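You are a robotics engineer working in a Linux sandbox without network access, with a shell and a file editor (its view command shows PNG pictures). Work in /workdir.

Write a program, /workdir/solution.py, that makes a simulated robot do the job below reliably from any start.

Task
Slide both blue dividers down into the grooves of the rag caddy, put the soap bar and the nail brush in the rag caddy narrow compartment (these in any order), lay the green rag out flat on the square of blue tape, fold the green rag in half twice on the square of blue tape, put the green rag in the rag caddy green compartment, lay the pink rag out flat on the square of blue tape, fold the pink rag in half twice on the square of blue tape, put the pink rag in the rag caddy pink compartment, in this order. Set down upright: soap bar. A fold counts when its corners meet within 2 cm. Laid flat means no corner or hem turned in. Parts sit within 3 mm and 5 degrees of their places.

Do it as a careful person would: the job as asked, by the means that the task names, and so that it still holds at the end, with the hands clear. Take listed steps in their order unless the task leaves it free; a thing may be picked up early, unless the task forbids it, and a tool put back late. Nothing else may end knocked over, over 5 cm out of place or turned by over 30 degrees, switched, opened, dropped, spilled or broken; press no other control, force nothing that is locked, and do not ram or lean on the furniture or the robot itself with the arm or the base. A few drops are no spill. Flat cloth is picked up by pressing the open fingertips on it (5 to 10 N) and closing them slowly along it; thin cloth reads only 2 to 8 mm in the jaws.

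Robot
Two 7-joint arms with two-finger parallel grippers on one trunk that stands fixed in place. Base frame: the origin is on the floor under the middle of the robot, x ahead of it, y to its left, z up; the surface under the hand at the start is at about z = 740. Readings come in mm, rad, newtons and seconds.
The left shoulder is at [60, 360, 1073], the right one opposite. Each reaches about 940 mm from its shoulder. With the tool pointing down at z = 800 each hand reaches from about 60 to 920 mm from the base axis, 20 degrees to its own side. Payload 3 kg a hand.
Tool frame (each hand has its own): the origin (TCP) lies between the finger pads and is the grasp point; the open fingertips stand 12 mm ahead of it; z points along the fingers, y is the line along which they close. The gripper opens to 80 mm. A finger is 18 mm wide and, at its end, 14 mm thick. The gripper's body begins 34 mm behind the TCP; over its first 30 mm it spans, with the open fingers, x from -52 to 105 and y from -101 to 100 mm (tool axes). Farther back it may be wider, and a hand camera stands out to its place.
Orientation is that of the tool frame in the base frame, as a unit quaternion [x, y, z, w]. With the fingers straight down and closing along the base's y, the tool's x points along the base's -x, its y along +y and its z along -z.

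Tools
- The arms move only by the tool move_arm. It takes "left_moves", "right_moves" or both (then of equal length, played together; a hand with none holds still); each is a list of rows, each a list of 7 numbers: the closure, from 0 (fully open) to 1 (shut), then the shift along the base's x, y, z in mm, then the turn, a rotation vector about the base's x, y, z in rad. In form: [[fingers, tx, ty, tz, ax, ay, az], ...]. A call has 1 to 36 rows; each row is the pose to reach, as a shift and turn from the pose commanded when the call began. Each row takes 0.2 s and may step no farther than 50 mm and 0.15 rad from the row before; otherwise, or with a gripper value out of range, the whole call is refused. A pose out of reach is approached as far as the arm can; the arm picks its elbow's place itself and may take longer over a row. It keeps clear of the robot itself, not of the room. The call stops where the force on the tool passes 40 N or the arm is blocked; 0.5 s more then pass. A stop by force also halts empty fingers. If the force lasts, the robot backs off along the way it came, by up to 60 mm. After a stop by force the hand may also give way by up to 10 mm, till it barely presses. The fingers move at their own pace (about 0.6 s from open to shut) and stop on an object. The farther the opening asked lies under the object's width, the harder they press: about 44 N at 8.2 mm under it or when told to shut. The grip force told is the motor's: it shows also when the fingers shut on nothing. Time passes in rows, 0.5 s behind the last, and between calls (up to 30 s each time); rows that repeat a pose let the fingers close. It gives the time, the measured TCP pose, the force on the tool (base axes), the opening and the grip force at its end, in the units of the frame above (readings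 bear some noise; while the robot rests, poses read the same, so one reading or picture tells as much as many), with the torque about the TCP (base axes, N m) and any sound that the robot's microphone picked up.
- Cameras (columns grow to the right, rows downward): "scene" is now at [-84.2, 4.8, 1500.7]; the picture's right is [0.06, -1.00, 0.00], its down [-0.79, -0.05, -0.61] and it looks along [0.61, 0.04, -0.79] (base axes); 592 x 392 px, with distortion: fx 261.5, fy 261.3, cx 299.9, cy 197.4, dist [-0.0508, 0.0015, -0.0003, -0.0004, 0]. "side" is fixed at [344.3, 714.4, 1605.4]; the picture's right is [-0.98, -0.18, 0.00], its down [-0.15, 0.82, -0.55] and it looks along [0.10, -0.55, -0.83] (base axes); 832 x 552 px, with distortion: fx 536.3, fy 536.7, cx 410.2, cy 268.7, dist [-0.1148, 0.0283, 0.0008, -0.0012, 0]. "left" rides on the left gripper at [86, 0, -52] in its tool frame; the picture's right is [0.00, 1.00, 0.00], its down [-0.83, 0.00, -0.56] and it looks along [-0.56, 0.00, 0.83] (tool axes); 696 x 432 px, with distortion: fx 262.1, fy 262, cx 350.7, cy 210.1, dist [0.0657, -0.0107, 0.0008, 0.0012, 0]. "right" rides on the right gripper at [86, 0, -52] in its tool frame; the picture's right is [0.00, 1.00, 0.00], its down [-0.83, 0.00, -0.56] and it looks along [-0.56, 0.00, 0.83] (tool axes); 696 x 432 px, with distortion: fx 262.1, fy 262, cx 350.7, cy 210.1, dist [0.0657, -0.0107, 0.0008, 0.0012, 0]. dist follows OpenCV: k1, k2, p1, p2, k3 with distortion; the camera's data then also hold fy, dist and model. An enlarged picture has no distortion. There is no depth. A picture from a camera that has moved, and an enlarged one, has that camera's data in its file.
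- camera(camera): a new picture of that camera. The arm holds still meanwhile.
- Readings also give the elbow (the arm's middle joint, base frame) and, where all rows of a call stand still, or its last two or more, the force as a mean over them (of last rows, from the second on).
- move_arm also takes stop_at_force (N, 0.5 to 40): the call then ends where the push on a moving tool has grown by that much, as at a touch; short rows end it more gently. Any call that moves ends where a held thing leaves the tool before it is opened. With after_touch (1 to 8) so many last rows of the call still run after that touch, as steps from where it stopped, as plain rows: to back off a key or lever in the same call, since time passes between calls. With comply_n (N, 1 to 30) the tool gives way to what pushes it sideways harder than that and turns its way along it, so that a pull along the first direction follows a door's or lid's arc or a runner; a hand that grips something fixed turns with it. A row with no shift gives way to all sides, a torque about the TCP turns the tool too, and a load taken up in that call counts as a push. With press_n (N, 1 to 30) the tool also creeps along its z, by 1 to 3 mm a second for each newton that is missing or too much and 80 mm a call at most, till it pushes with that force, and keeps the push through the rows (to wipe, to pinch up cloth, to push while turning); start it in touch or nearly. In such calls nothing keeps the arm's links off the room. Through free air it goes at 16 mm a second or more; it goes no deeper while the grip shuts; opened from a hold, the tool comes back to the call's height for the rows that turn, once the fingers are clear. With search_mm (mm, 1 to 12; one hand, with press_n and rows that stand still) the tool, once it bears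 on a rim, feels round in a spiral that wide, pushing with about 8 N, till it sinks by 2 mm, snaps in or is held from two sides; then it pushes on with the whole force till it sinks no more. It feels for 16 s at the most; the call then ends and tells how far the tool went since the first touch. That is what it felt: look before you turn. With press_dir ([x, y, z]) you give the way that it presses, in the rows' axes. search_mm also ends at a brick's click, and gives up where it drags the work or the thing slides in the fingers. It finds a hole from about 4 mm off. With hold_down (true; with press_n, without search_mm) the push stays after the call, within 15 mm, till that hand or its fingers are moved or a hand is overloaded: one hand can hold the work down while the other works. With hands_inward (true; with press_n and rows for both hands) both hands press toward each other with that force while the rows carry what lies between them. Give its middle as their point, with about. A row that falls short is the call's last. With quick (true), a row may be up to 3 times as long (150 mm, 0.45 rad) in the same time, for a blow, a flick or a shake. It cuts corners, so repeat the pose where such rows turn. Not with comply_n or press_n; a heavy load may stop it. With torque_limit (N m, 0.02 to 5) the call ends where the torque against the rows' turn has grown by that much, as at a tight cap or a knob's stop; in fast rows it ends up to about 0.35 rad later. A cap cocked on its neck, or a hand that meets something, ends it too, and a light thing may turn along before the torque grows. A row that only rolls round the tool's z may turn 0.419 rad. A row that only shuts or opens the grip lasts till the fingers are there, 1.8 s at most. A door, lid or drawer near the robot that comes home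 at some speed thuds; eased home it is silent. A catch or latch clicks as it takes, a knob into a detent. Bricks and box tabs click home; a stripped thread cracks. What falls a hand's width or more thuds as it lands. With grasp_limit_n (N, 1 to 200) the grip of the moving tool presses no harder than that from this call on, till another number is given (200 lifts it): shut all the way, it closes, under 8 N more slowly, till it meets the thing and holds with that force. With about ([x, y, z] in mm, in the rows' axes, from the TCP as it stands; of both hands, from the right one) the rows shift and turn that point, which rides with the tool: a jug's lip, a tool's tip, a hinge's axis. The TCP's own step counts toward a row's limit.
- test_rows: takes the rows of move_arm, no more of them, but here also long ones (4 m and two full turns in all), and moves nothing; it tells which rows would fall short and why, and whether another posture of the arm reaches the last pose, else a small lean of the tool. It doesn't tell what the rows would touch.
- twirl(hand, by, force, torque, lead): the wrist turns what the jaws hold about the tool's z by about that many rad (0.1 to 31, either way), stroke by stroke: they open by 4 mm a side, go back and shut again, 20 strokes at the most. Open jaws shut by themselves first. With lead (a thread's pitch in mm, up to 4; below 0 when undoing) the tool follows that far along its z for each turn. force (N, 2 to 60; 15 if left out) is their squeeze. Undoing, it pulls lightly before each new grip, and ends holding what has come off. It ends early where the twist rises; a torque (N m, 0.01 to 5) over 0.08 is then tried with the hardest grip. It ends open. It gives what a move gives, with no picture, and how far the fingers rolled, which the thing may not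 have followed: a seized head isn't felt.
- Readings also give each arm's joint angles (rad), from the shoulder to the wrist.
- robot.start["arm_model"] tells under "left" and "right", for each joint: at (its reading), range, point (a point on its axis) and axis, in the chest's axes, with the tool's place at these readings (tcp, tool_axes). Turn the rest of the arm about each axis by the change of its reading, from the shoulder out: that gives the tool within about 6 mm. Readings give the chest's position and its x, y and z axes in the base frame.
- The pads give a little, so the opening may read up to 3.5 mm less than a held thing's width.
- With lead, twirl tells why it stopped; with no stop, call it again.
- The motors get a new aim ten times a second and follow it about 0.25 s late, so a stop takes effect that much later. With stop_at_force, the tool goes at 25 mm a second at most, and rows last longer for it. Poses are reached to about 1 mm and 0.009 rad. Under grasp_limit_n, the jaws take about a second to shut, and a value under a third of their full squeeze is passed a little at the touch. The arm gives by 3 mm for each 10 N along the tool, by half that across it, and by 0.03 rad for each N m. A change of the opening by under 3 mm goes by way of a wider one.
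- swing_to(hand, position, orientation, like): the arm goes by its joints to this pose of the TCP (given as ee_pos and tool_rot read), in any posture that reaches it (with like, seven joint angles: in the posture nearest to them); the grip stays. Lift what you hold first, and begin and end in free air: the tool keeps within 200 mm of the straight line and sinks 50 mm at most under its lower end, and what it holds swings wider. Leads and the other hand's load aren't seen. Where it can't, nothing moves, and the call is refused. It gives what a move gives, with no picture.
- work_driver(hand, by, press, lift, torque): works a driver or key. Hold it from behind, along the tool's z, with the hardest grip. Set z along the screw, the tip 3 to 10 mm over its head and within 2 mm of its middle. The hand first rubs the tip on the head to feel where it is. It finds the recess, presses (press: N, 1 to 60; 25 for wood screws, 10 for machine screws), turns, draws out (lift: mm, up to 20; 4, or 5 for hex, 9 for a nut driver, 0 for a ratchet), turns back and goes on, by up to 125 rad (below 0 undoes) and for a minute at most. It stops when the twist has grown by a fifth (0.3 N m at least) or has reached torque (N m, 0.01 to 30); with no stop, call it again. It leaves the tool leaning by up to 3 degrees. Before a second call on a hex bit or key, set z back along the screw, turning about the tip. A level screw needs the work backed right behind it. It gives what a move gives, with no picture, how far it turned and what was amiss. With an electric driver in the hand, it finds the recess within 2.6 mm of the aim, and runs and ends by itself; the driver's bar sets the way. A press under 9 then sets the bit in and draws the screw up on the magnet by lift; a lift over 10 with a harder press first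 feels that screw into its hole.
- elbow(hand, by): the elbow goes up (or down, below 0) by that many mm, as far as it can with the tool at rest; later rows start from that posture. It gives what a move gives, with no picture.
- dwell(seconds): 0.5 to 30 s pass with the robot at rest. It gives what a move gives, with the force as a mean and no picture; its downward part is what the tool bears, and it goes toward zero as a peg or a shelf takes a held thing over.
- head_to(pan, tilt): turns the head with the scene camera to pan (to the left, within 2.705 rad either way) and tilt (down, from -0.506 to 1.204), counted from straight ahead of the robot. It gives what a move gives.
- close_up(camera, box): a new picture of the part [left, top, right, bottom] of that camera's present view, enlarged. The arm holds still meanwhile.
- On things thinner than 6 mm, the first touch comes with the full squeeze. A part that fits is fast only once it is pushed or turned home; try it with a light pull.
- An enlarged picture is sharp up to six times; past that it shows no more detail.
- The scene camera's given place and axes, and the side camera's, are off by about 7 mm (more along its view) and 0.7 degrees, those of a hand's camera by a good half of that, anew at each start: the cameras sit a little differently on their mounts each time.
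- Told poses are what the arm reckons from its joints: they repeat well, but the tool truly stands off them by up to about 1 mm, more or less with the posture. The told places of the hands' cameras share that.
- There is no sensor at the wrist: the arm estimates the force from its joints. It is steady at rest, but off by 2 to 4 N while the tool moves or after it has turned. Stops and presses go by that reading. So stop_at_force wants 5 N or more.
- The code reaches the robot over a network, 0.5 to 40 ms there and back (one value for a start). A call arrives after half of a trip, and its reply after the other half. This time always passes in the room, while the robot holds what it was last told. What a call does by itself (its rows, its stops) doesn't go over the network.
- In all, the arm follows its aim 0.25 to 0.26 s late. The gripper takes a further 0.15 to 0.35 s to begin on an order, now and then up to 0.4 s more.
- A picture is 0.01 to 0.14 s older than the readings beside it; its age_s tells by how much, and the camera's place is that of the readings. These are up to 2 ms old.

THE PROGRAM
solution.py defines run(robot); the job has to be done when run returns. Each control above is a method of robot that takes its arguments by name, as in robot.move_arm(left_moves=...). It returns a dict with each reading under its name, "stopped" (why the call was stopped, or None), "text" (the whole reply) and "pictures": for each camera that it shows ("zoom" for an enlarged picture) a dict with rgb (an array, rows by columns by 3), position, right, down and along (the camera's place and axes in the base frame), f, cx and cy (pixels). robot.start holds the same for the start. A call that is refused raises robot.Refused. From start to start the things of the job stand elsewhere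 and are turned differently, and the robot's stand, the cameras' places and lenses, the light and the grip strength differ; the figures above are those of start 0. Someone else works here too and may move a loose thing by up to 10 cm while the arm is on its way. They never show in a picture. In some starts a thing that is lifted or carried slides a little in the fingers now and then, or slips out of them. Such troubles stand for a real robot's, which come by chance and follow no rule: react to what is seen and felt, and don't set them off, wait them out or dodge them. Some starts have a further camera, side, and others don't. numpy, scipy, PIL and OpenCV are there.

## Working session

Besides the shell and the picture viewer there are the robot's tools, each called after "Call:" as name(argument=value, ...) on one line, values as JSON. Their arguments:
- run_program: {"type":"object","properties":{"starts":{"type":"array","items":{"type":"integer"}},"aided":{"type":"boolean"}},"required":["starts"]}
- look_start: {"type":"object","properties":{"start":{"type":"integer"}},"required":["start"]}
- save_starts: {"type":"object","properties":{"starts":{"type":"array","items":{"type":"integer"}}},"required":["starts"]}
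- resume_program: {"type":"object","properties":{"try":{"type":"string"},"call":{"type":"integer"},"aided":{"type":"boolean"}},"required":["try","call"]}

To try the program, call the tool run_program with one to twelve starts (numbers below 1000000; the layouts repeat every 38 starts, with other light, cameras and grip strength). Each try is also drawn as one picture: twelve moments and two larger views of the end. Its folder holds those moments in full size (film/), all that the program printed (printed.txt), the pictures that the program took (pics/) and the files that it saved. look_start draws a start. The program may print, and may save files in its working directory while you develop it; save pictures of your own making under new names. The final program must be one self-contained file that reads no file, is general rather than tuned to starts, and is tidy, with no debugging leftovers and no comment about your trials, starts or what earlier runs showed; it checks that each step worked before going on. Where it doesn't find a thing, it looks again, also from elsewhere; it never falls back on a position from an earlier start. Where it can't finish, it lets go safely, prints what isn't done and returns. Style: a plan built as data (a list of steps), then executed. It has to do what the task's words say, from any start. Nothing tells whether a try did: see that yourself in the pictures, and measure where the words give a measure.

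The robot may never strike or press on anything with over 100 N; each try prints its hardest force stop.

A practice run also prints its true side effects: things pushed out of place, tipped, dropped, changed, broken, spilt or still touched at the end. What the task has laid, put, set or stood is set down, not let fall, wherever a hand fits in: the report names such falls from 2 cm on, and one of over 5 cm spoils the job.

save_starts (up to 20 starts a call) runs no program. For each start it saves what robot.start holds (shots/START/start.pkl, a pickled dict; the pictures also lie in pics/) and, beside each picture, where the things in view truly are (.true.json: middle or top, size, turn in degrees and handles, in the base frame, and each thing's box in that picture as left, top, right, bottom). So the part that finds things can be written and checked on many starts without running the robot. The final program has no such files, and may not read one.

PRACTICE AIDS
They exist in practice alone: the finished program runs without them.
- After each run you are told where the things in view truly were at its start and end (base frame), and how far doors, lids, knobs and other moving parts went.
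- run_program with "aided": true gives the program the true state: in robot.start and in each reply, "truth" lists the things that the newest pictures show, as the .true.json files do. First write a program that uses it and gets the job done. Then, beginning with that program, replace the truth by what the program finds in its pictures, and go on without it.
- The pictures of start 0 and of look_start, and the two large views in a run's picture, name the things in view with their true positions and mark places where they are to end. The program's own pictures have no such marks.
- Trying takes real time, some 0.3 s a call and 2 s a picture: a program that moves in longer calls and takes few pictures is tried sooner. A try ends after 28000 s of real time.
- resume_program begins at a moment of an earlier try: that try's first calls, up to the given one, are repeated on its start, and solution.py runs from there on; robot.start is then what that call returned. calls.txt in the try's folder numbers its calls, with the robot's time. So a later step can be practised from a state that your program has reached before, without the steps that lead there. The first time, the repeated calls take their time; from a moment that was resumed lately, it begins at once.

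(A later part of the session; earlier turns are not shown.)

```bash
cd /workdir; ls; ls dev; cat dev/b.sh; cat dev/p1_base.py
```

```text
dev
pics
runs
shots
solution.py
start0
tr.py
b.sh
build.py
bv.sh
dbg.py
ik.py
ikpose.py
mont.py
off.py
offv.py
old
p1_base.py
p2_rig.py
p3_fit.py
p4_cal.py
p5_slide.py
p6_parts.py
p9_plan.py
plan_view.py
t_hull.py
t_plan.py
var.py
#!/bin/bash
cd /workdir/dev; python3 build.py p1_base.py dbg.py p2_rig.py p3_fit.py p4_cal.py p5_slide.py p6_parts.py $(ls p7_*.py p8_*.py 2>/dev/null) ${1:-p9_plan.py}
"""Fits out a rag caddy, then flattens, folds and stows two rags.

Lengths are in mm and angles in rad. Places are in the base frame unless they are called own.
A pose is (x, y, yaw) on the table; a frame is a 4 x 4 matrix from own to base coordinates.
"""
import itertools
import math

import cv2
import numpy as np
from scipy import ndimage, optimize
from scipy.spatial.transform import Rotation

HANDS = ("left", "right")
OTHER = {"left": "right", "right": "left"}
SIGN = {"left": 1.0, "right": -1.0}
SHOULDER = {"left": np.array([60.0, 360.0]), "right": np.array([60.0, -360.0])}
TABLE = 740.0
TIP = 12.0
TOUCH = TABLE + TIP
DOWN = np.diag([-1.0, 1.0, -1.0])
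QUARTER = math.pi / 2


class Trouble(Exception):
    """A step cannot be finished."""


# ---------------------------------------------------------------- geometry


def vec(*values):
    return np.array(values, float)


def at(xy, z):
    return vec(xy[0], xy[1], z)


def norm(v):
    return float(np.linalg.norm(v))


def unit(v):
    return np.asarray(v, float) / max(norm(v), 1e-9)


def heading(angle):
    return vec(math.cos(angle), math.sin(angle))


def bearing(v):
    return math.atan2(v[1], v[0])


def left_of(v):
    return vec(-v[1], v[0])


def wrap(angle, period=2 * math.pi):
    return (angle + period / 2) % period - period / 2


def turn(rotvec):
    return Rotation.from_rotvec(rotvec).as_matrix()


def rotvec_of(matrix):
    return Rotation.from_matrix(matrix).as_rotvec()


def to_world(pose, points):
    points = np.array(points, float)
    c, s = math.cos(pose[2]), math.sin(pose[2])
    points[..., :2] = points[..., :2] @ np.array([[c, s], [-s, c]]) + pose[:2]
    return points


def to_own(pose, points):
    points = np.array(points, float)
    c, s = math.cos(pose[2]), math.sin(pose[2])
    points[..., :2] = (points[..., :2] - pose[:2]) @ np.array([[c, -s], [s, c]])
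    return points


def frame(origin, axes=np.eye(3)):
    matrix = np.eye(4)
    matrix[:3, :3], matrix[:3, 3] = axes, origin
    return matrix


def frame_of(pose, z=TABLE):
    return frame(at(pose, z), turn([0, 0, pose[2]]))


def pose_of(matrix):
    return vec(matrix[0, 3], matrix[1, 3], bearing(matrix[:, 0]))


def carried(matrix, points):
    return np.asarray(points, float) @ matrix[:3, :3].T + matrix[:3, 3]


def rectangle(half_x, half_y, centre=(0.0, 0.0)):
    return np.array([[-1, -1], [1, -1], [1, 1], [-1, 1]]) * vec(half_x, half_y) + centre


def box_corners(half, centre=(0.0, 0.0, 0.0)):
    return np.array(list(itertools.product((-1, 1), repeat=3))) * half + centre


def in_box(own, half_x, half_y, centre=(0.0, 0.0)):
    return (np.abs(own[..., 0] - centre[0]) <= half_x) & (np.abs(own[..., 1] - centre[1]) <= half_y)


def clearance(a, b):
    """The gap between two convex polygons, taken across their sides; below zero where they overlap."""
    sides = np.r_[a - np.roll(a, 1, axis=0), b - np.roll(b, 1, axis=0)]
    normals = sides[:, ::-1] * (1, -1) / np.maximum(np.linalg.norm(sides, axis=1, keepdims=True), 1e-9)
    p, q = a @ normals.T, b @ normals.T
    return float(np.maximum(p.min(axis=0) - q.max(axis=0), q.min(axis=0) - p.max(axis=0)).max())


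# ---------------------------------------------------------------- pictures


class View:
    """A picture with its camera's geometry, corrected by fix (a turn and a shift in the camera's axes)."""

    def __init__(self, picture, camera, fix, wood=None):
        self.camera = camera
        self.rgb = np.asarray(picture["rgb"], np.float32)
        self.size = vec(self.rgb.shape[1], self.rgb.shape[0])
        self.told_place = np.array(picture["position"], float)
        u, _, vt = np.linalg.svd(np.array([picture["right"], picture["down"], picture["along"]], float))
        self.told_axes = u @ vt
        self.focal = vec(picture["f"], picture.get("fy") or picture["f"])
        self.centre = vec(picture["cx"], picture["cy"])
        self.dist = np.zeros(5) if picture.get("dist") is None else np.array(picture["dist"], float)
        self.wood = wood
        self.correct(fix)

    def correct(self, fix):
        self.axes = turn(fix[:3]) @ self.told_axes
        self.place = self.told_place + fix[3:] @ self.told_axes

    def project(self, points):
        local = (np.asarray(points, float) - self.place) @ self.axes.T
        depth = np.maximum(local[..., 2], 1.0)
        x, y = local[..., 0] / depth, local[..., 1] / depth
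        k1, k2, p1, p2, k3 = self.dist
        r2 = np.minimum(x * x + y * y, 3.5)
        gain = 1 + r2 * (k1 + r2 * (k2 + r2 * k3))
        u = x * gain + 2 * p1 * x * y + p2 * (r2 + 2 * x * x)
        v = y * gain + 2 * p2 * x * y + p1 * (r2 + 2 * y * y)
        return np.stack([u, v], -1) * self.focal + self.centre

    def rays(self, pixels):
        pixels = np.asarray(pixels, float)
        flat = ((pixels - self.centre) / self.focal).reshape(-1, 1, 2)
        criteria = (cv2.TERM_CRITERIA_COUNT, 20, 0)
        flat = cv2.undistortPointsIter(flat, np.eye(3), self.dist, None, None, criteria).reshape(-1, 2)
        return (np.c_[flat, np.ones(len(flat))] @ self.axes).reshape(*pixels.shape[:-1], 3)

    def on_level(self, pixels, z):
        rays = self.rays(pixels)
        return self.place + rays * ((z - self.place[2]) / rays[..., 2])[..., None]

    def inside(self, pixels, margin=1.0):
        return np.all((pixels >= margin) & (pixels <= self.size - 1 - margin), axis=-1)

    def sample(self, pixels):
        maps = np.asarray(pixels, np.float32)
        return cv2.remap(self.rgb, maps[..., 0], maps[..., 1], cv2.INTER_LINEAR, borderMode=cv2.BORDER_REPLICATE)

    def tint(self, rgb):
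        """Red and blue against green, with the table's wood at zero, and brightness; all on a log scale."""
        red, green, blue = np.moveaxis(np.log(rgb + 4.0), -1, 0)
        return np.stack([red - green - self.wood[0], blue - green - self.wood[1], green], -1)

    def mask(self, colour):
        return has_colour(self.tint(cv2.GaussianBlur(self.rgb, (0, 0), 0.7)), colour)


def has_colour(tint, name):
    red, blue = tint[..., 0], tint[..., 1]
    if name == "green":
        return (red < -0.2) & (blue < 0.02 - 0.35 * (red + 0.2)) & (blue > -0.6)
    if name == "pink":
        return (red > 0.02) & (blue > 0.19) & (blue < 0.62)
    if name == "blue":
        return (red < -0.28) & (blue > 0.42)
    if name == "yellow":
        return (blue < -0.42) & (red < 0.16) & (red > -0.2)
    if name == "brown":
        return (red > 0.06) & (red < 0.45) & (blue < 0.1) & (blue > -0.45)
    if name == "wood":
        return (red > -0.15) & (red < 0.4) & (blue < 0.17) & (blue > -0.45)
    raise ValueError(name)


class TopView:
    """A picture redrawn as a map of the level z; rows run along x and columns along y."""

    def __init__(self, view, low, high, z, step):
        self.low, self.step = np.array(low, float), step
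        xs, ys = np.arange(low[0], high[0], step), np.arange(low[1], high[1], step)
        self.grid = np.stack(np.meshgrid(xs, ys, indexing="ij"), -1)
        pixels = view.project(np.dstack([self.grid, np.full(self.grid.shape[:2], z)]))
        self.seen = view.inside(pixels)
        self.rgb = view.sample(pixels)
        self.tint = view.tint(cv2.GaussianBlur(self.rgb, (0, 0), 0.8))

    def mask(self, colour):
        if colour != "dark":
            return has_colour(self.tint, colour) & self.seen
        light = self.tint[..., 2]
        surround = ndimage.grey_closing(ndimage.uniform_filter(light, 3), size=int(130 / self.step))
        return (light < surround - 0.35) & self.seen & ~self.mask("green") & ~self.mask("pink")

    def world(self, cells):
        return self.low + np.asarray(cells, float) * self.step

    def cells(self, points):
        return (np.asarray(points, float)[..., :2] - self.low) / self.step

    def lookup(self, layer, points):
        cells = np.rint(self.cells(points)).astype(int)
        valid = np.all((cells >= 0) & (cells < layer.shape[:2]), axis=-1)
        cells = np.clip(cells, 0, np.array(layer.shape[:2]) - 1)
        return layer[cells[..., 0], cells[..., 1]] * valid


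def wood_tint(view):
    """The commonest tint on the table top, which takes out a camera's colour cast."""
    view.wood = np.zeros(2)
    top = TopView(view, (280, -450), (900, 600), TABLE, 4.0)
    tints = top.tint[top.seen][:, :2]
    tints = tints[(tints[:, 0] > 0.0) & (tints[:, 0] < 0.4) & (tints[:, 1] < -0.12) & (tints[:, 1] > -0.55)]
    if len(tints) < 200:
        return vec(0.17, -0.31)
    wood = np.median(tints, axis=0)
    for radius in (0.1, 0.07, 0.05, 0.04):
        near = np.linalg.norm(tints - wood, axis=1) < radius
        wood = np.median(tints[near], axis=0) if near.any() else wood
    return wood
```

```bash
cd /workdir; cat dev/p2_rig.py; cat dev/dbg.py; cat dev/p9_plan.py
```

```text
# ---------------------------------------------------------------- the robot

NEAREST, FARTHEST, STRETCHED = 340.0, 770.0, 795.0
TRAVEL = TABLE + 150


def reach_of(hand, xy):
    return norm(np.asarray(xy)[:2] - SHOULDER[hand])


def reaches(hand, xy, near=NEAREST, far=FARTHEST):
    return near <= reach_of(hand, xy) <= far


def within_reach(hand, xy):
    outward = np.asarray(xy)[:2] - SHOULDER[hand]
    return SHOULDER[hand] + unit(outward) * np.clip(norm(outward), NEAREST + 20, FARTHEST - 20)


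def wrist_room(hand, xy, yaw):
    """How far the last joint stays from the nearer end of its range."""
    return 2.86 - abs(yaw - bearing(np.asarray(xy)[:2] - SHOULDER[hand]) + SIGN[hand] * math.pi / 4)


def easy_yaw(hand, xy, yaw, period=math.pi):
    """Of the yaws that are the same but for the period, the one that suits the wrist best."""
    best = bearing(np.asarray(xy)[:2] - SHOULDER[hand]) - SIGN[hand] * (0.4 if period < 4 else math.pi / 4)
    return best + wrap(yaw - best, period)


def facing(hand):
    """The yaw at which a hand closes along x and its camera looks toward the other hand."""
    return -SIGN[hand] * QUARTER


def lean(hand, xy, yaw):
    """Pitch and roll that stretch the arm's reach to a far point, or ease the elbow at a near one."""
    outward = np.asarray(xy)[:2] - SHOULDER[hand]
    amount = np.interp(norm(outward), (240, 330, 780, 835, 880), (-0.3, 0, 0, 0.22, 0.55))
    ahead = heading(yaw)
    return {"pitch": -amount * unit(outward) @ ahead, "roll": amount * unit(outward) @ left_of(ahead)}


def attitude(yaw, pitch, roll):
    """Fingers down and closing across the heading yaw; pitch leans the tips toward the hand's camera."""
    return turn([0, 0, yaw]) @ turn([roll, 0, 0]) @ turn([0, pitch, 0]) @ DOWN


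def angles_of(axes):
    yaw, roll, pitch = Rotation.from_matrix(axes @ DOWN).as_euler("ZXY")
    return yaw, pitch, roll


class Aim:
    """A waypoint of one hand; what is left out stays as it is.

    pace is the longest step of a row, and rows the least count of them; a gentle move starts and ends softly."""

    def __init__(self, place=None, yaw=None, pitch=None, roll=None, gap=None, pace=48.0, rows=1, gentle=False):
        self.values = list([None] * 3 if place is None else place) + [yaw, pitch, roll, gap]
        self.pace, self.rows, self.gentle = pace, rows, gentle

    def after(self, before):
        return np.array([b if v is None else v for v, b in zip(self.values, before)], float)


def height(z, **options):
    return Aim((None, None, z), **options)


class Rig:
    """The arms and cameras, in absolute poses: place, yaw, pitch, roll and the gap between the fingers."""

    def __init__(self, robot):
        self.robot = robot
        self.reading = robot.start
        self.posture = {hand: robot.start[hand + "_joint angles"] for hand in HANDS}
        self.gap = {hand: self.width(hand) for hand in HANDS}
        self.fix = {camera: np.zeros(6) for camera in HANDS + ("scene",)}
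        self.wood, self.wide = {}, {}
        for camera in self.fix:
            if camera not in robot.start["pictures"]: continue  #D
            self.wide[camera] = View(robot.start["pictures"][camera], camera, self.fix[camera])
            self.wood[camera] = self.wide[camera].wood = wood_tint(self.wide[camera])

    def place(self, hand):
        return np.array(self.reading[hand + "_ee_pos"], float)

    def tool(self, hand):
        return frame(self.place(hand), Rotation.from_quat(self.reading[hand + "_tool_rot"]).as_matrix())

    def force(self, hand):
        return np.array(self.reading[hand + "_contact_force"], float)

    def width(self, hand):
        return float(self.reading[hand + "_width"])

    def state(self, hand):
        """Place, yaw, pitch, roll and gap; the last joint tells which way round the yaw has gone."""
        yaw, pitch, roll = angles_of(self.tool(hand)[:3, :3])
        rough = bearing(self.place(hand)[:2] - SHOULDER[hand]) + SIGN[hand] * self.reading[hand + "_joint angles"][6]
        return np.r_[self.place(hand), rough + wrap(yaw - rough), pitch, roll, self.gap[hand]]

    def call(self, control, **arguments):
        reply = getattr(self.robot, control)(**arguments)
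        if "left_ee_pos" in reply:
            self.reading = reply
        dbg_reply(self, control, reply)  #D
        return reply

    def move(self, paths, rest=0, **options):
        """Takes each hand in paths through its list of aims, in step. Returns why it stopped, or None."""
        tracks = {hand: [self.state(hand)] for hand in paths}
        for index in range(max(len(path) for path in paths.values())):
            aims = {hand: path[index] if index < len(path) else Aim() for hand, path in paths.items()}
            changes = {hand: aim.after(tracks[hand][-1]) - tracks[hand][-1] for hand, aim in aims.items()}
            gentle = any(aim.gentle for aim in aims.values())
            steps = max(max(norm(c[:3]) / aims[h].pace, (norm(c[3:5]) + abs(c[5])) / 0.14) for h, c in changes.items())
            count = max(math.ceil(steps * (1.9 if gentle else 1)), *(aim.rows for aim in aims.values()))
            shares = np.arange(1, count + 1) / count
            if gentle:
                shares = shares ** 3 * (10 - 15 * shares + 6 * shares ** 2)
            for hand, track in tracks.items():
                track += list(track[-1] + shares[:, None] * changes[hand])
        for track in tracks.values():
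            track += [track[-1]] * rest
        for first in range(0, len(next(iter(tracks.values()))) - 1, 36):
            rows = {}
            for hand, track in tracks.items():
                origin, part = track[first], track[first + 1:first + 37]
                rows[hand + "_moves"] = [
                    [float(np.clip(1 - s[6] / 80, 0, 1)), *(s[:3] - origin[:3]).tolist(),
                     *rotvec_of(attitude(*s[3:6]) @ attitude(*origin[3:6]).T).tolist()] for s in part]
                self.gap[hand] = part[-1][6]
            stopped = self.call("move_arm", **rows, **options)["stopped"]
            if stopped:
                return stopped
        return None

    def go(self, hand, *aims, **options):
        return self.move({hand: list(aims)}, **options)

    def aim_at(self, hand, tool, **options):
        """The aim that brings the tool to a frame, by the shorter way round."""
        yaw, pitch, roll = angles_of(tool[:3, :3])
        return Aim(tool[:3, 3], easy_yaw(hand, tool[:3, 3], yaw, 2 * math.pi), pitch, roll, **options)

    def travel(self, hand, xy, z, yaw, pitch=0.0, roll=0.0, gap=None, pace=48.0):
        """Rises clear of the things on the table, crosses over and comes down at the place."""
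        start = self.place(hand)
        level = max(z, min(start[2], TRAVEL + 60), TRAVEL if norm(start[:2] - xy[:2]) > 30 else 0)
        aims = [height(level, pace=pace)] if start[2] < level - 20 and start[2] < TRAVEL else []
        middle = (start[:2] + xy[:2]) / 2
        if reach_of(hand, middle) < NEAREST and norm(start[:2] - xy[:2]) > 150:
            aims.append(Aim(at(within_reach(hand, middle), level), pace=pace))
        aims += [Aim(at(xy, level), yaw, pitch, roll, gap, pace)] + [height(z, pace=pace)] * (level > z)
        return self.go(hand, *aims, rest=1)

    def park(self, *hands):
        """Raises the hands out of the scene camera's way and brings strayed elbows back."""
        spots = {hand: vec(560, SIGN[hand] * 300, TABLE + 390) for hand in hands or HANDS}
        away = [hand for hand, spot in spots.items() if norm(self.place(hand) - spot) > 15]
        if away:
            self.move({h: [height(max(self.place(h)[2], TABLE + 90)), Aim(spots[h], 0, 0, 0)] for h in away})
        for hand in away:
            elbow = self.reading[hand + "_elbow"]
            joints = self.reading[hand + "_joint angles"]
            if abs(elbow[1] - SHOULDER[hand][1]) > 70 or abs(joints[0]) > 0.9:
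                try:
                    self.call("swing_to", hand=hand, position=spots[hand].tolist(), orientation=[0, 1, 0, 0],
                              like=self.posture[hand])
                except self.robot.Refused:
                    pass

    def look(self, camera):
        picture = self.call("camera", camera=camera)["pictures"][camera]
        self.wide[camera] = View(picture, camera, self.fix[camera], self.wood[camera])
        return self.wide[camera]

    def zoom(self, camera, points):
        """A close-up that takes in the points. A hand's camera must have had a look from its present pose."""
        wide = self.wide[camera]
        wide.correct(self.fix[camera])
        pixels = wide.project(points).reshape(-1, 2)
        low, high = pixels.min(axis=0), pixels.max(axis=0)
        half = wide.size / 2 * np.clip(np.max((high - low + 4) / wide.size), 1 / 6, 1)
        middle = np.clip((low + high) / 2, half, wide.size - half)
        box = [int(v) for v in np.r_[np.floor(middle - half), np.floor(middle + half)]]
        picture = self.call("close_up", camera=camera, box=box)["pictures"]["zoom"]
        return View(picture, camera, self.fix[camera], self.wood[camera])

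    def overview(self, low, high):
        """The scene camera's close-up of a part of the table."""
        low, high = np.asarray(low, float), np.asarray(high, float)
        return self.zoom("scene", box_corners(at((high - low) / 2, 15), at((low + high) / 2, TABLE + 15)))


import time, pickle
_log = open('log.txt', 'w')
_T0 = time.time()
_G = {'n': 0, 'truth': {}, 'clock': 0, 'calls': 0}
np.set_printoptions(precision=1, suppress=True, linewidth=200)
def log(*a):
    print(f"[{_G['clock']:.0f}s c{_G['calls']} r{time.time()-_T0:.0f}]", *a, file=_log, flush=True)
def dbg_reply(rig, control, reply):
    _G['calls'] += 1
    _G['clock'] = reply.get('clock', _G['clock'])
    if reply.get('stopped'): log('   STOP', control, reply['stopped'][:110])
    extra = [l for l in reply['text'].split('\n') if control == 'move_arm' and not l.startswith(('clock', 'left_', 'right_', 'chest', 'head', 'left joints', 'right joints', 'stopped', 'hardest', 'stops so'))]
    if extra: log('   TEXT', ' | '.join(extra)[:220])
    dbg_truth(reply)
def dbg_truth(reply):
    if reply.get('truth'):
        _G['truth'].pop('dividers', None) if any(t['name'] == 'divider' for t in reply['truth']) else None
        for t in reply['truth']:
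            if t['name'] == 'divider': _G['truth'].setdefault('dividers', []).append(t)
            else: _G['truth'][t['name']] = t
def tpose(name):
    t = _G['truth'].get(name)
    return vec(*(t.get('centre') or t['top'])[:2], math.radians(t['yaw'])) if t else None
def dbg_pose(tag, name, *poses):
    t = tpose(name)
    log(tag, name, _G.get('fit'), *[np.r_[p[:2], math.degrees(p[2])] if t is None else np.r_[p[:2] - t[:2], math.degrees(wrap(p[2] - t[2]))] for p in poses])
def dbg_box(tag, name, placed):
    ts = _G['truth'].get('dividers', []) if name == 'divider' else [_G['truth'][name]] if name in _G['truth'] else []
    t = min(ts, key=lambda t: norm(t['centre'] - placed[:3, 3])) if ts else None
    log(tag, name, _G.get('fit'), placed[:3, 3], 'tilt', round(math.degrees(math.acos(min(1, placed[2, 2]))), 1), *(['err', placed[:3, 3] - t['centre'], 'true tilt', t['tilt']] if t else []))
def say(rig, tag, *hands):
    log(tag, *[f"| {h[0]} p{rig.place(h)} y{math.degrees(rig.state(h)[3]):.1f} F{rig.force(h)} w{rig.width(h)}" for h in hands or HANDS])
def true_rag(colour):
    t = _G['truth'].get(colour + ' rag')
    if not t: return None
    c = np.array(t['own_corners'])
    log('      TRUE', colour, c.astype(int).tolist(), 'sides', np.round(np.linalg.norm(c - np.roll(c, -1, 0), axis=1)).astype(int).tolist(), 'open', t['lies_open'], 'top', t['top_z'])
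    return c
def dbg_top(top, tag, lines=(), dots=(), colour=None):
    im = np.ascontiguousarray(np.clip(top.rgb * top.seen[..., None], 0, 255).astype(np.uint8)[::-1, ::-1, ::-1])
    def px(P):
        c = top.cells(np.array(P)); return np.rint(np.stack([top.seen.shape[1] - 1 - c[..., 1], top.seen.shape[0] - 1 - c[..., 0]], -1)).astype(np.int32)
    for l in lines: cv2.polylines(im, [px(l)], True, (255, 255, 255), 1)
    for d in dots: cv2.circle(im, tuple(px(d).tolist()), 4, (0, 0, 255), -1)
    t = _G['truth'].get(str(colour) + ' rag')
    for i, c in enumerate(t['own_corners'] if t else []):
        cv2.circle(im, tuple(px(c).tolist()), 3, (0, 0, 0), 1); cv2.putText(im, str(i), tuple((px(c) + 4).tolist()), 0, 0.45, (0, 0, 0))
    _G['n'] += 1
    cv2.putText(im, f"{_G['n']} {tag}", (4, im.shape[0] - 6), 0, 0.6, (0, 255, 255), 2)
    cv2.imwrite(f"d{_G['n']:02d}_{tag.split()[0]}.jpg", im)
def keep(views, tag, **more):
    out = [dict(rgb=v.rgb.astype(np.uint8), camera=v.camera, view=dict(position=v.place, right=v.axes[0], down=v.axes[1], along=v.axes[2], f=v.focal[0], fy=v.focal[1], cx=v.centre[0], cy=v.centre[1], dist=v.dist), wood=v.wood, truth=dict(_G['truth']), **more) for v in views]
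    _G['n'] += 1
    pickle.dump(out, open(f"k{_G['n']:02d}_{tag}.pkl", 'wb'))
def dbg_state(job):
    rig = job.rig
    st = dict(fix={k: v.tolist() for k, v in rig.fix.items()}, wood={k: v.tolist() for k, v in rig.wood.items()}, posture=rig.posture, gap=rig.gap,
              square=None if job.square is None else job.square.tolist(), things=[(None if t.pose is None else t.pose.tolist(), None if t.home is None else t.home.tolist()) for t in (job.caddy, job.board)])
    _G.setdefault('states', {})[_G['calls']] = st
    pickle.dump(_G['states'], open('states.pkl', 'wb'))


PLAN = [
    ("find the square of tape", find_square),
    ("find the caddy and the board", lambda job: survey(job, job.caddy, job.board)),
    ("slide the caddy clear of the square", place_caddy),
    ("bring the board within reach", fetch_board),
    ("measure the caddy", learn_caddy),
    ("slide the first divider into its grooves", lambda job: fit_divider(job, RACKS[0], GROOVES[0])),
    ("slide the second divider into its grooves", lambda job: fit_divider(job, RACKS[1], GROOVES[1])),
    ("put the nail brush in", lambda job: stand_in_caddy(job, "nail brush", BRUSH, None, BRUSH_STAND, -22.0)),
    ("put the soap bar in", lambda job: stand_in_caddy(job, "soap bar", SOAP, "yellow", SOAP_STAND, 33.0)),
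    ("slide the board clear of the square", clear_board),
    ("put the board and the caddy back", put_back),
]


def run(robot):
    dbg_truth(robot.start)  #D
    job = Job(robot)
    for title, step in PLAN:
        log('=====', title); dbg_state(job)  #D
        try:
            step(job)
        except Trouble as trouble:
            log('TROUBLE', trouble); print('TROUBLE', title, trouble)  #D
    job.rig.park()
    job.rig.look('scene'); log('done')  #D
```

```bash
cd /workdir; cat dev/p3_fit.py; cat dev/p4_cal.py
```

```text
# ---------------------------------------------------------------- fitting known shapes to pictures

ON_TABLE, IN_JAWS, FREE = (0, 1, 5), (0, 2, 4), (0, 1, 2, 3, 4, 5)


def step_from(colour, to=None):
    """Approves of an edge that has the colour on its inner side and another one on its outer side."""
    if to:
        return lambda inner, outer: has_colour(inner, colour) & has_colour(outer, to)
    return lambda inner, outer: has_colour(inner, colour) & ~has_colour(outer, colour)


def line_marks(start, end, outward, trim, spacing):
    """Marks along an edge, each a row of its point, the edge's direction and the outward direction."""
    along = unit(end - start)
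    steps = np.arange(trim, norm(end - start) - trim + 0.1, spacing)
    return np.array([[start + s * along, along, outward] for s in steps]).reshape(-1, 3, 3)


def outline_marks(corners, z, trim, spacing, facing=1.0):
    return np.concatenate([line_marks(at(a, z), at(b, z), at(-facing * left_of(unit(b - a)), 0), trim, spacing)
                           for a, b in zip(corners, np.roll(corners, -1, axis=0))])


def box_marks(half, eye, spacing, centre=(0.0, 0.0, 0.0)):
    """Marks along the outline that a box shows to a camera at eye."""
    eye, axes, marks = eye - centre, np.eye(3), [np.zeros((0, 3, 3))]
    for k, (a, b) in itertools.product(range(3), itertools.product((-1, 1), repeat=2)):
        i, j = (k + 1) % 3, (k + 2) % 3
        if (a * eye[i] > half[i]) != (b * eye[j] > half[j]):
            middle = a * half[i] * axes[i] + b * half[j] * axes[j]
            outward = unit(np.cross(axes[k], middle - eye))
            marks.append(line_marks(centre + middle - half[k] * axes[k], centre + middle + half[k] * axes[k],
                                    outward * np.sign(outward @ middle), min(2.5, 0.6 * half[k]),
                                    min(spacing, 0.2 * half[k])))
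    return np.concatenate(marks)


def find_edges(view, marks, placed, span, accept):
    """Looks across each mark for a step in colour. Gives rows of own point, pixel and the edge's normal."""
    points = carried(placed, marks[:, 0])
    shown = view.inside(view.project(points), 2) & ((points - view.place) @ view.axes[2] > 20)
    marks, points = marks[shown], points[shown]
    if not len(marks):
        return np.zeros((0, 7))
    pixels = view.project(points)
    along, across = (view.project(points + marks[:, k] @ placed[:3, :3].T) - pixels for k in (1, 2))
    along /= np.maximum(np.linalg.norm(along, axis=1, keepdims=True), 1e-9)
    normal = along[:, ::-1] * (1, -1)
    scale = np.sum(normal * across, axis=1, keepdims=True)
    normal *= np.sign(scale)
    side = 3.0
    reach = np.clip(np.abs(scale) * span, 1.0, 90.0)
    offsets = np.arange(-np.ceil(reach.max() + side), np.ceil(reach.max() + side) + 0.1, 0.5)
    track = pixels[:, None] + offsets[None, :, None] * normal[:, None]
    profile = sum(view.sample(track + k * along[:, None]) for k in (-1.5, -0.5, 0.5, 1.5)) / 4
    slope = np.linalg.norm(ndimage.gaussian_filter1d(np.sqrt(profile + 4), 1.6, axis=1, order=1), axis=2)
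    tint, shift = view.tint(profile), int(2 * side)
    good = accept(np.roll(tint, shift, axis=1), np.roll(tint, -shift, axis=1))
    good &= (np.abs(offsets) <= reach) & view.inside(track, 4)
    good &= (slope >= np.roll(slope, 1, axis=1)) & (slope > np.roll(slope, -1, axis=1))
    rows = np.nonzero(good.any(axis=1))[0]
    best = np.argmax(slope * good, axis=1)[rows]
    before, peak, after = (slope[rows, best + k] for k in (-1, 0, 1))
    offset = offsets[best] + 0.25 * (before - after) / np.minimum(before - 2 * peak + after, -1e-6)
    return np.c_[marks[rows, 0], pixels[rows] + offset[:, None] * normal[rows], normal[rows]]


def sight(view, model, placed, span):
    """Where the view shows the edges of a model, which gives its marks and their tests for a camera's own place."""
    eye = carried(np.linalg.inv(placed), view.place)
    return np.concatenate([find_edges(view, marks, placed, span, accept) for marks, accept in model(eye)])


def misses(view, sighting, placed):
    return np.sum((view.project(carried(placed, sighting[:, :3])) - sighting[:, 3:5]) * sighting[:, 5:], axis=1)


def nudged(placed, freedom, amounts):
    """The frame moved along (0 to 2) and about (3 to 5) its own axes; a turn of 1 is a hundredth of a rad."""
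    twist = np.zeros(6)
    twist[list(freedom)] = amounts
    return placed @ frame(twist[:3], turn(twist[3:] / 100))


def fit_model(views, model, placed, freedom, spans):
    """Moves the frame till the model's edges lie on those in the views. Also gives the doubt that is left, in mm."""
    for span in spans:
        sightings = [sight(view, model, placed, span) for view in views]

        def residuals(amounts):
            moved = nudged(placed, freedom, amounts)
            return np.concatenate([misses(v, s, moved) for v, s in zip(views, sightings)] + [amounts / 30])

        fit = optimize.least_squares(residuals, np.zeros(len(freedom)), loss="soft_l1", f_scale=0.7, max_nfev=25)
        placed = nudged(placed, freedom, fit.x)
    close = np.abs(fit.fun) < 1.5
    close[-len(freedom):] = True
    firmness = np.linalg.eigvalsh(fit.jac[close].T @ fit.jac[close])[0]
    _G['fit'] = (int(close.sum()), len(close), round(float(np.median(np.abs(fit.fun))), 2))  #D
    return placed, (4.0 / math.sqrt(max(firmness, 1e-4)) if close.sum() >= 30 else math.inf)


def match_pose(view, layers, yaws, low, high, step=5.0):
    """The pose at which templates fit best, and how well; layers holds (colour, height, weights by own place)."""
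    tops = {z: TopView(view, low, high, TABLE + z, step) for z in {layer[1] for layer in layers}}
    maps = [tops[z].mask(colour).astype(np.float32) for colour, z, _ in layers]
    offsets = np.arange(-int(250 / step), int(250 / step) + 1) * step
    grid = np.stack(np.meshgrid(offsets, offsets, indexing="ij"), -1)
    best = (-np.inf, None)
    for yaw in yaws:
        own = to_own(vec(0, 0, yaw), grid)
        weights = [template(own).astype(np.float32) for _, _, template in layers]
        score = sum(cv2.filter2D(m, -1, w, borderType=cv2.BORDER_CONSTANT) for m, w in zip(maps, weights))
        score /= sum(w.clip(0).sum() for w in weights)
        cell = np.unravel_index(np.argmax(score), score.shape)
        if score[cell] > best[0]:
            best = (float(score[cell]), np.r_[low + np.array(cell) * step, yaw])
    return best


# ---------------------------------------------------------------- the things, in their own frames

TAPE_OUTER, TAPE_INNER = 175.0, 157.0
TAPE_MARKS = np.r_[outline_marks(rectangle(TAPE_OUTER, TAPE_OUTER), 0.2, 28, 7),
                   outline_marks(rectangle(TAPE_INNER, TAPE_INNER), 0.2, 10, 7, facing=-1)]
TAPE_LAYERS = [("blue", 0, lambda own: in_box(own, TAPE_OUTER, TAPE_OUTER) & ~in_box(own, TAPE_INNER, TAPE_INNER))]

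FLOOR, RIM = 6.0, 40.0
CADDY_OUTER, CADDY_INNER = (90.0, 200.0), (83.0, 193.0)
MATS = {"green": -109.9, "pink": 63.5}
GROOVES = (-23.2, 150.2)
NARROW = 173.2
MAT_MARKS = {colour: outline_marks(rectangle(80, 80, (0, y)), FLOOR + 0.3, 5, 4) for colour, y in MATS.items()}
CADDY_LAYERS = [("green", FLOOR, lambda own: in_box(own, 80, 80, (0, MATS["green"]))),
                ("pink", FLOOR, lambda own: in_box(own, 80, 80, (0, MATS["pink"]))),
                ("brown", RIM, lambda own: in_box(own, *CADDY_OUTER) & ~in_box(own, 75, 175, (0, -10)))]

PLATE = vec(160, 40, 3)
POSTS, POST_TOP = (-15.0, -115.0), 20.0
DIVIDER, SOAP, BRUSH = vec(86.5, 3, 23), vec(13, 26, 18), vec(13, 32, 18)
RACKS = ((-65.0, -22.25), (-65.0, 22.25))
SOAP_STAND, BRUSH_STAND = (68.0, 0.0), (132.0, 0.0)
BARE_BOARD_LAYERS = [("dark", FLOOR, lambda own: 2.0 * in_box(own, 160, 40) - in_box(own, 180, 60))]
FULL_BOARD_LAYERS = [("dark", 20, lambda own: 1.5 * in_box(own, 160, 45) - 0.5 * in_box(own, 190, 90)),
                     ("yellow", 30, lambda own: 5.0 * in_box(own, 16, 28, SOAP_STAND))]


def tape_model(eye):
    return [(TAPE_MARKS, step_from("blue", "wood"))]


def caddy_model(eye):
    """The edges of the mats, where the walls do not hide them."""
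    model = []
    for colour, marks in MAT_MARKS.items():
        points = marks[:, 0] + 1.5 * marks[:, 2]
        at_rim = points + (eye - points) * (RIM - FLOOR) / max(eye[2] - FLOOR, 1.0)
        model.append((marks[in_box(at_rim, *CADDY_INNER)], step_from(colour, "wood")))
    return model


def board_model(eye):
    def darker(inner, outer):
        return has_colour(inner, "wood") & has_colour(outer, "wood") & (outer[..., 2] > inner[..., 2] + 0.2)

    return [(box_marks(PLATE, eye, 4.0, vec(0, 0, PLATE[2])), darker)]


def box_model(half, colour):
    return lambda eye: [(box_marks(half, eye, 3.0), step_from(colour))]


def calibrate(rig, views, model, pose, spans):
    """Finds a flat model's pose together with how each camera truly sits on its mount."""
    cameras = sorted({view.camera for view in views})
    spread = np.concatenate([np.repeat([0.012, 7.0] if c == "scene" else [0.007, 4.0], 3) for c in cameras])
    known = np.concatenate([rig.fix[c] for c in cameras])
    guess = np.r_[pose, known]

    def apply(x):
        for view in views:
            view.correct(x[3:].reshape(-1, 6)[cameras.index(view.camera)])

    for span in spans:
        apply(guess)
        sightings = [sight(view, model, frame_of(guess[:3]), span) for view in views]

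        def residuals(x):
            apply(x)
            parts = [misses(view, sighting, frame_of(x[:3])) for view, sighting in zip(views, sightings)]
            return np.concatenate(parts + [(x[3:] - known) / spread])

        scales = np.r_[1, 1, 0.005, spread / 4]
        fit = optimize.least_squares(residuals, guess, loss="soft_l1", f_scale=0.7, x_scale=scales, max_nfev=30)
        guess = fit.x
    log('calib', guess[:2], round(math.degrees(guess[2]), 2), 'n', [len(s) for s in sightings], 'med', np.median(np.abs(fit.fun)).round(3), *[(c, np.degrees(f[:3]).round(2).tolist(), f[3:].round(1).tolist()) for c, f in zip(cameras, guess[3:].reshape(-1, 6))])  #D
    if len(fit.fun) < 40 * len(views) or np.median(np.abs(fit.fun)) > 0.6:
        return None
    rig.fix.update(zip(cameras, guess[3:].reshape(-1, 6)))
    return guess[:3]
```

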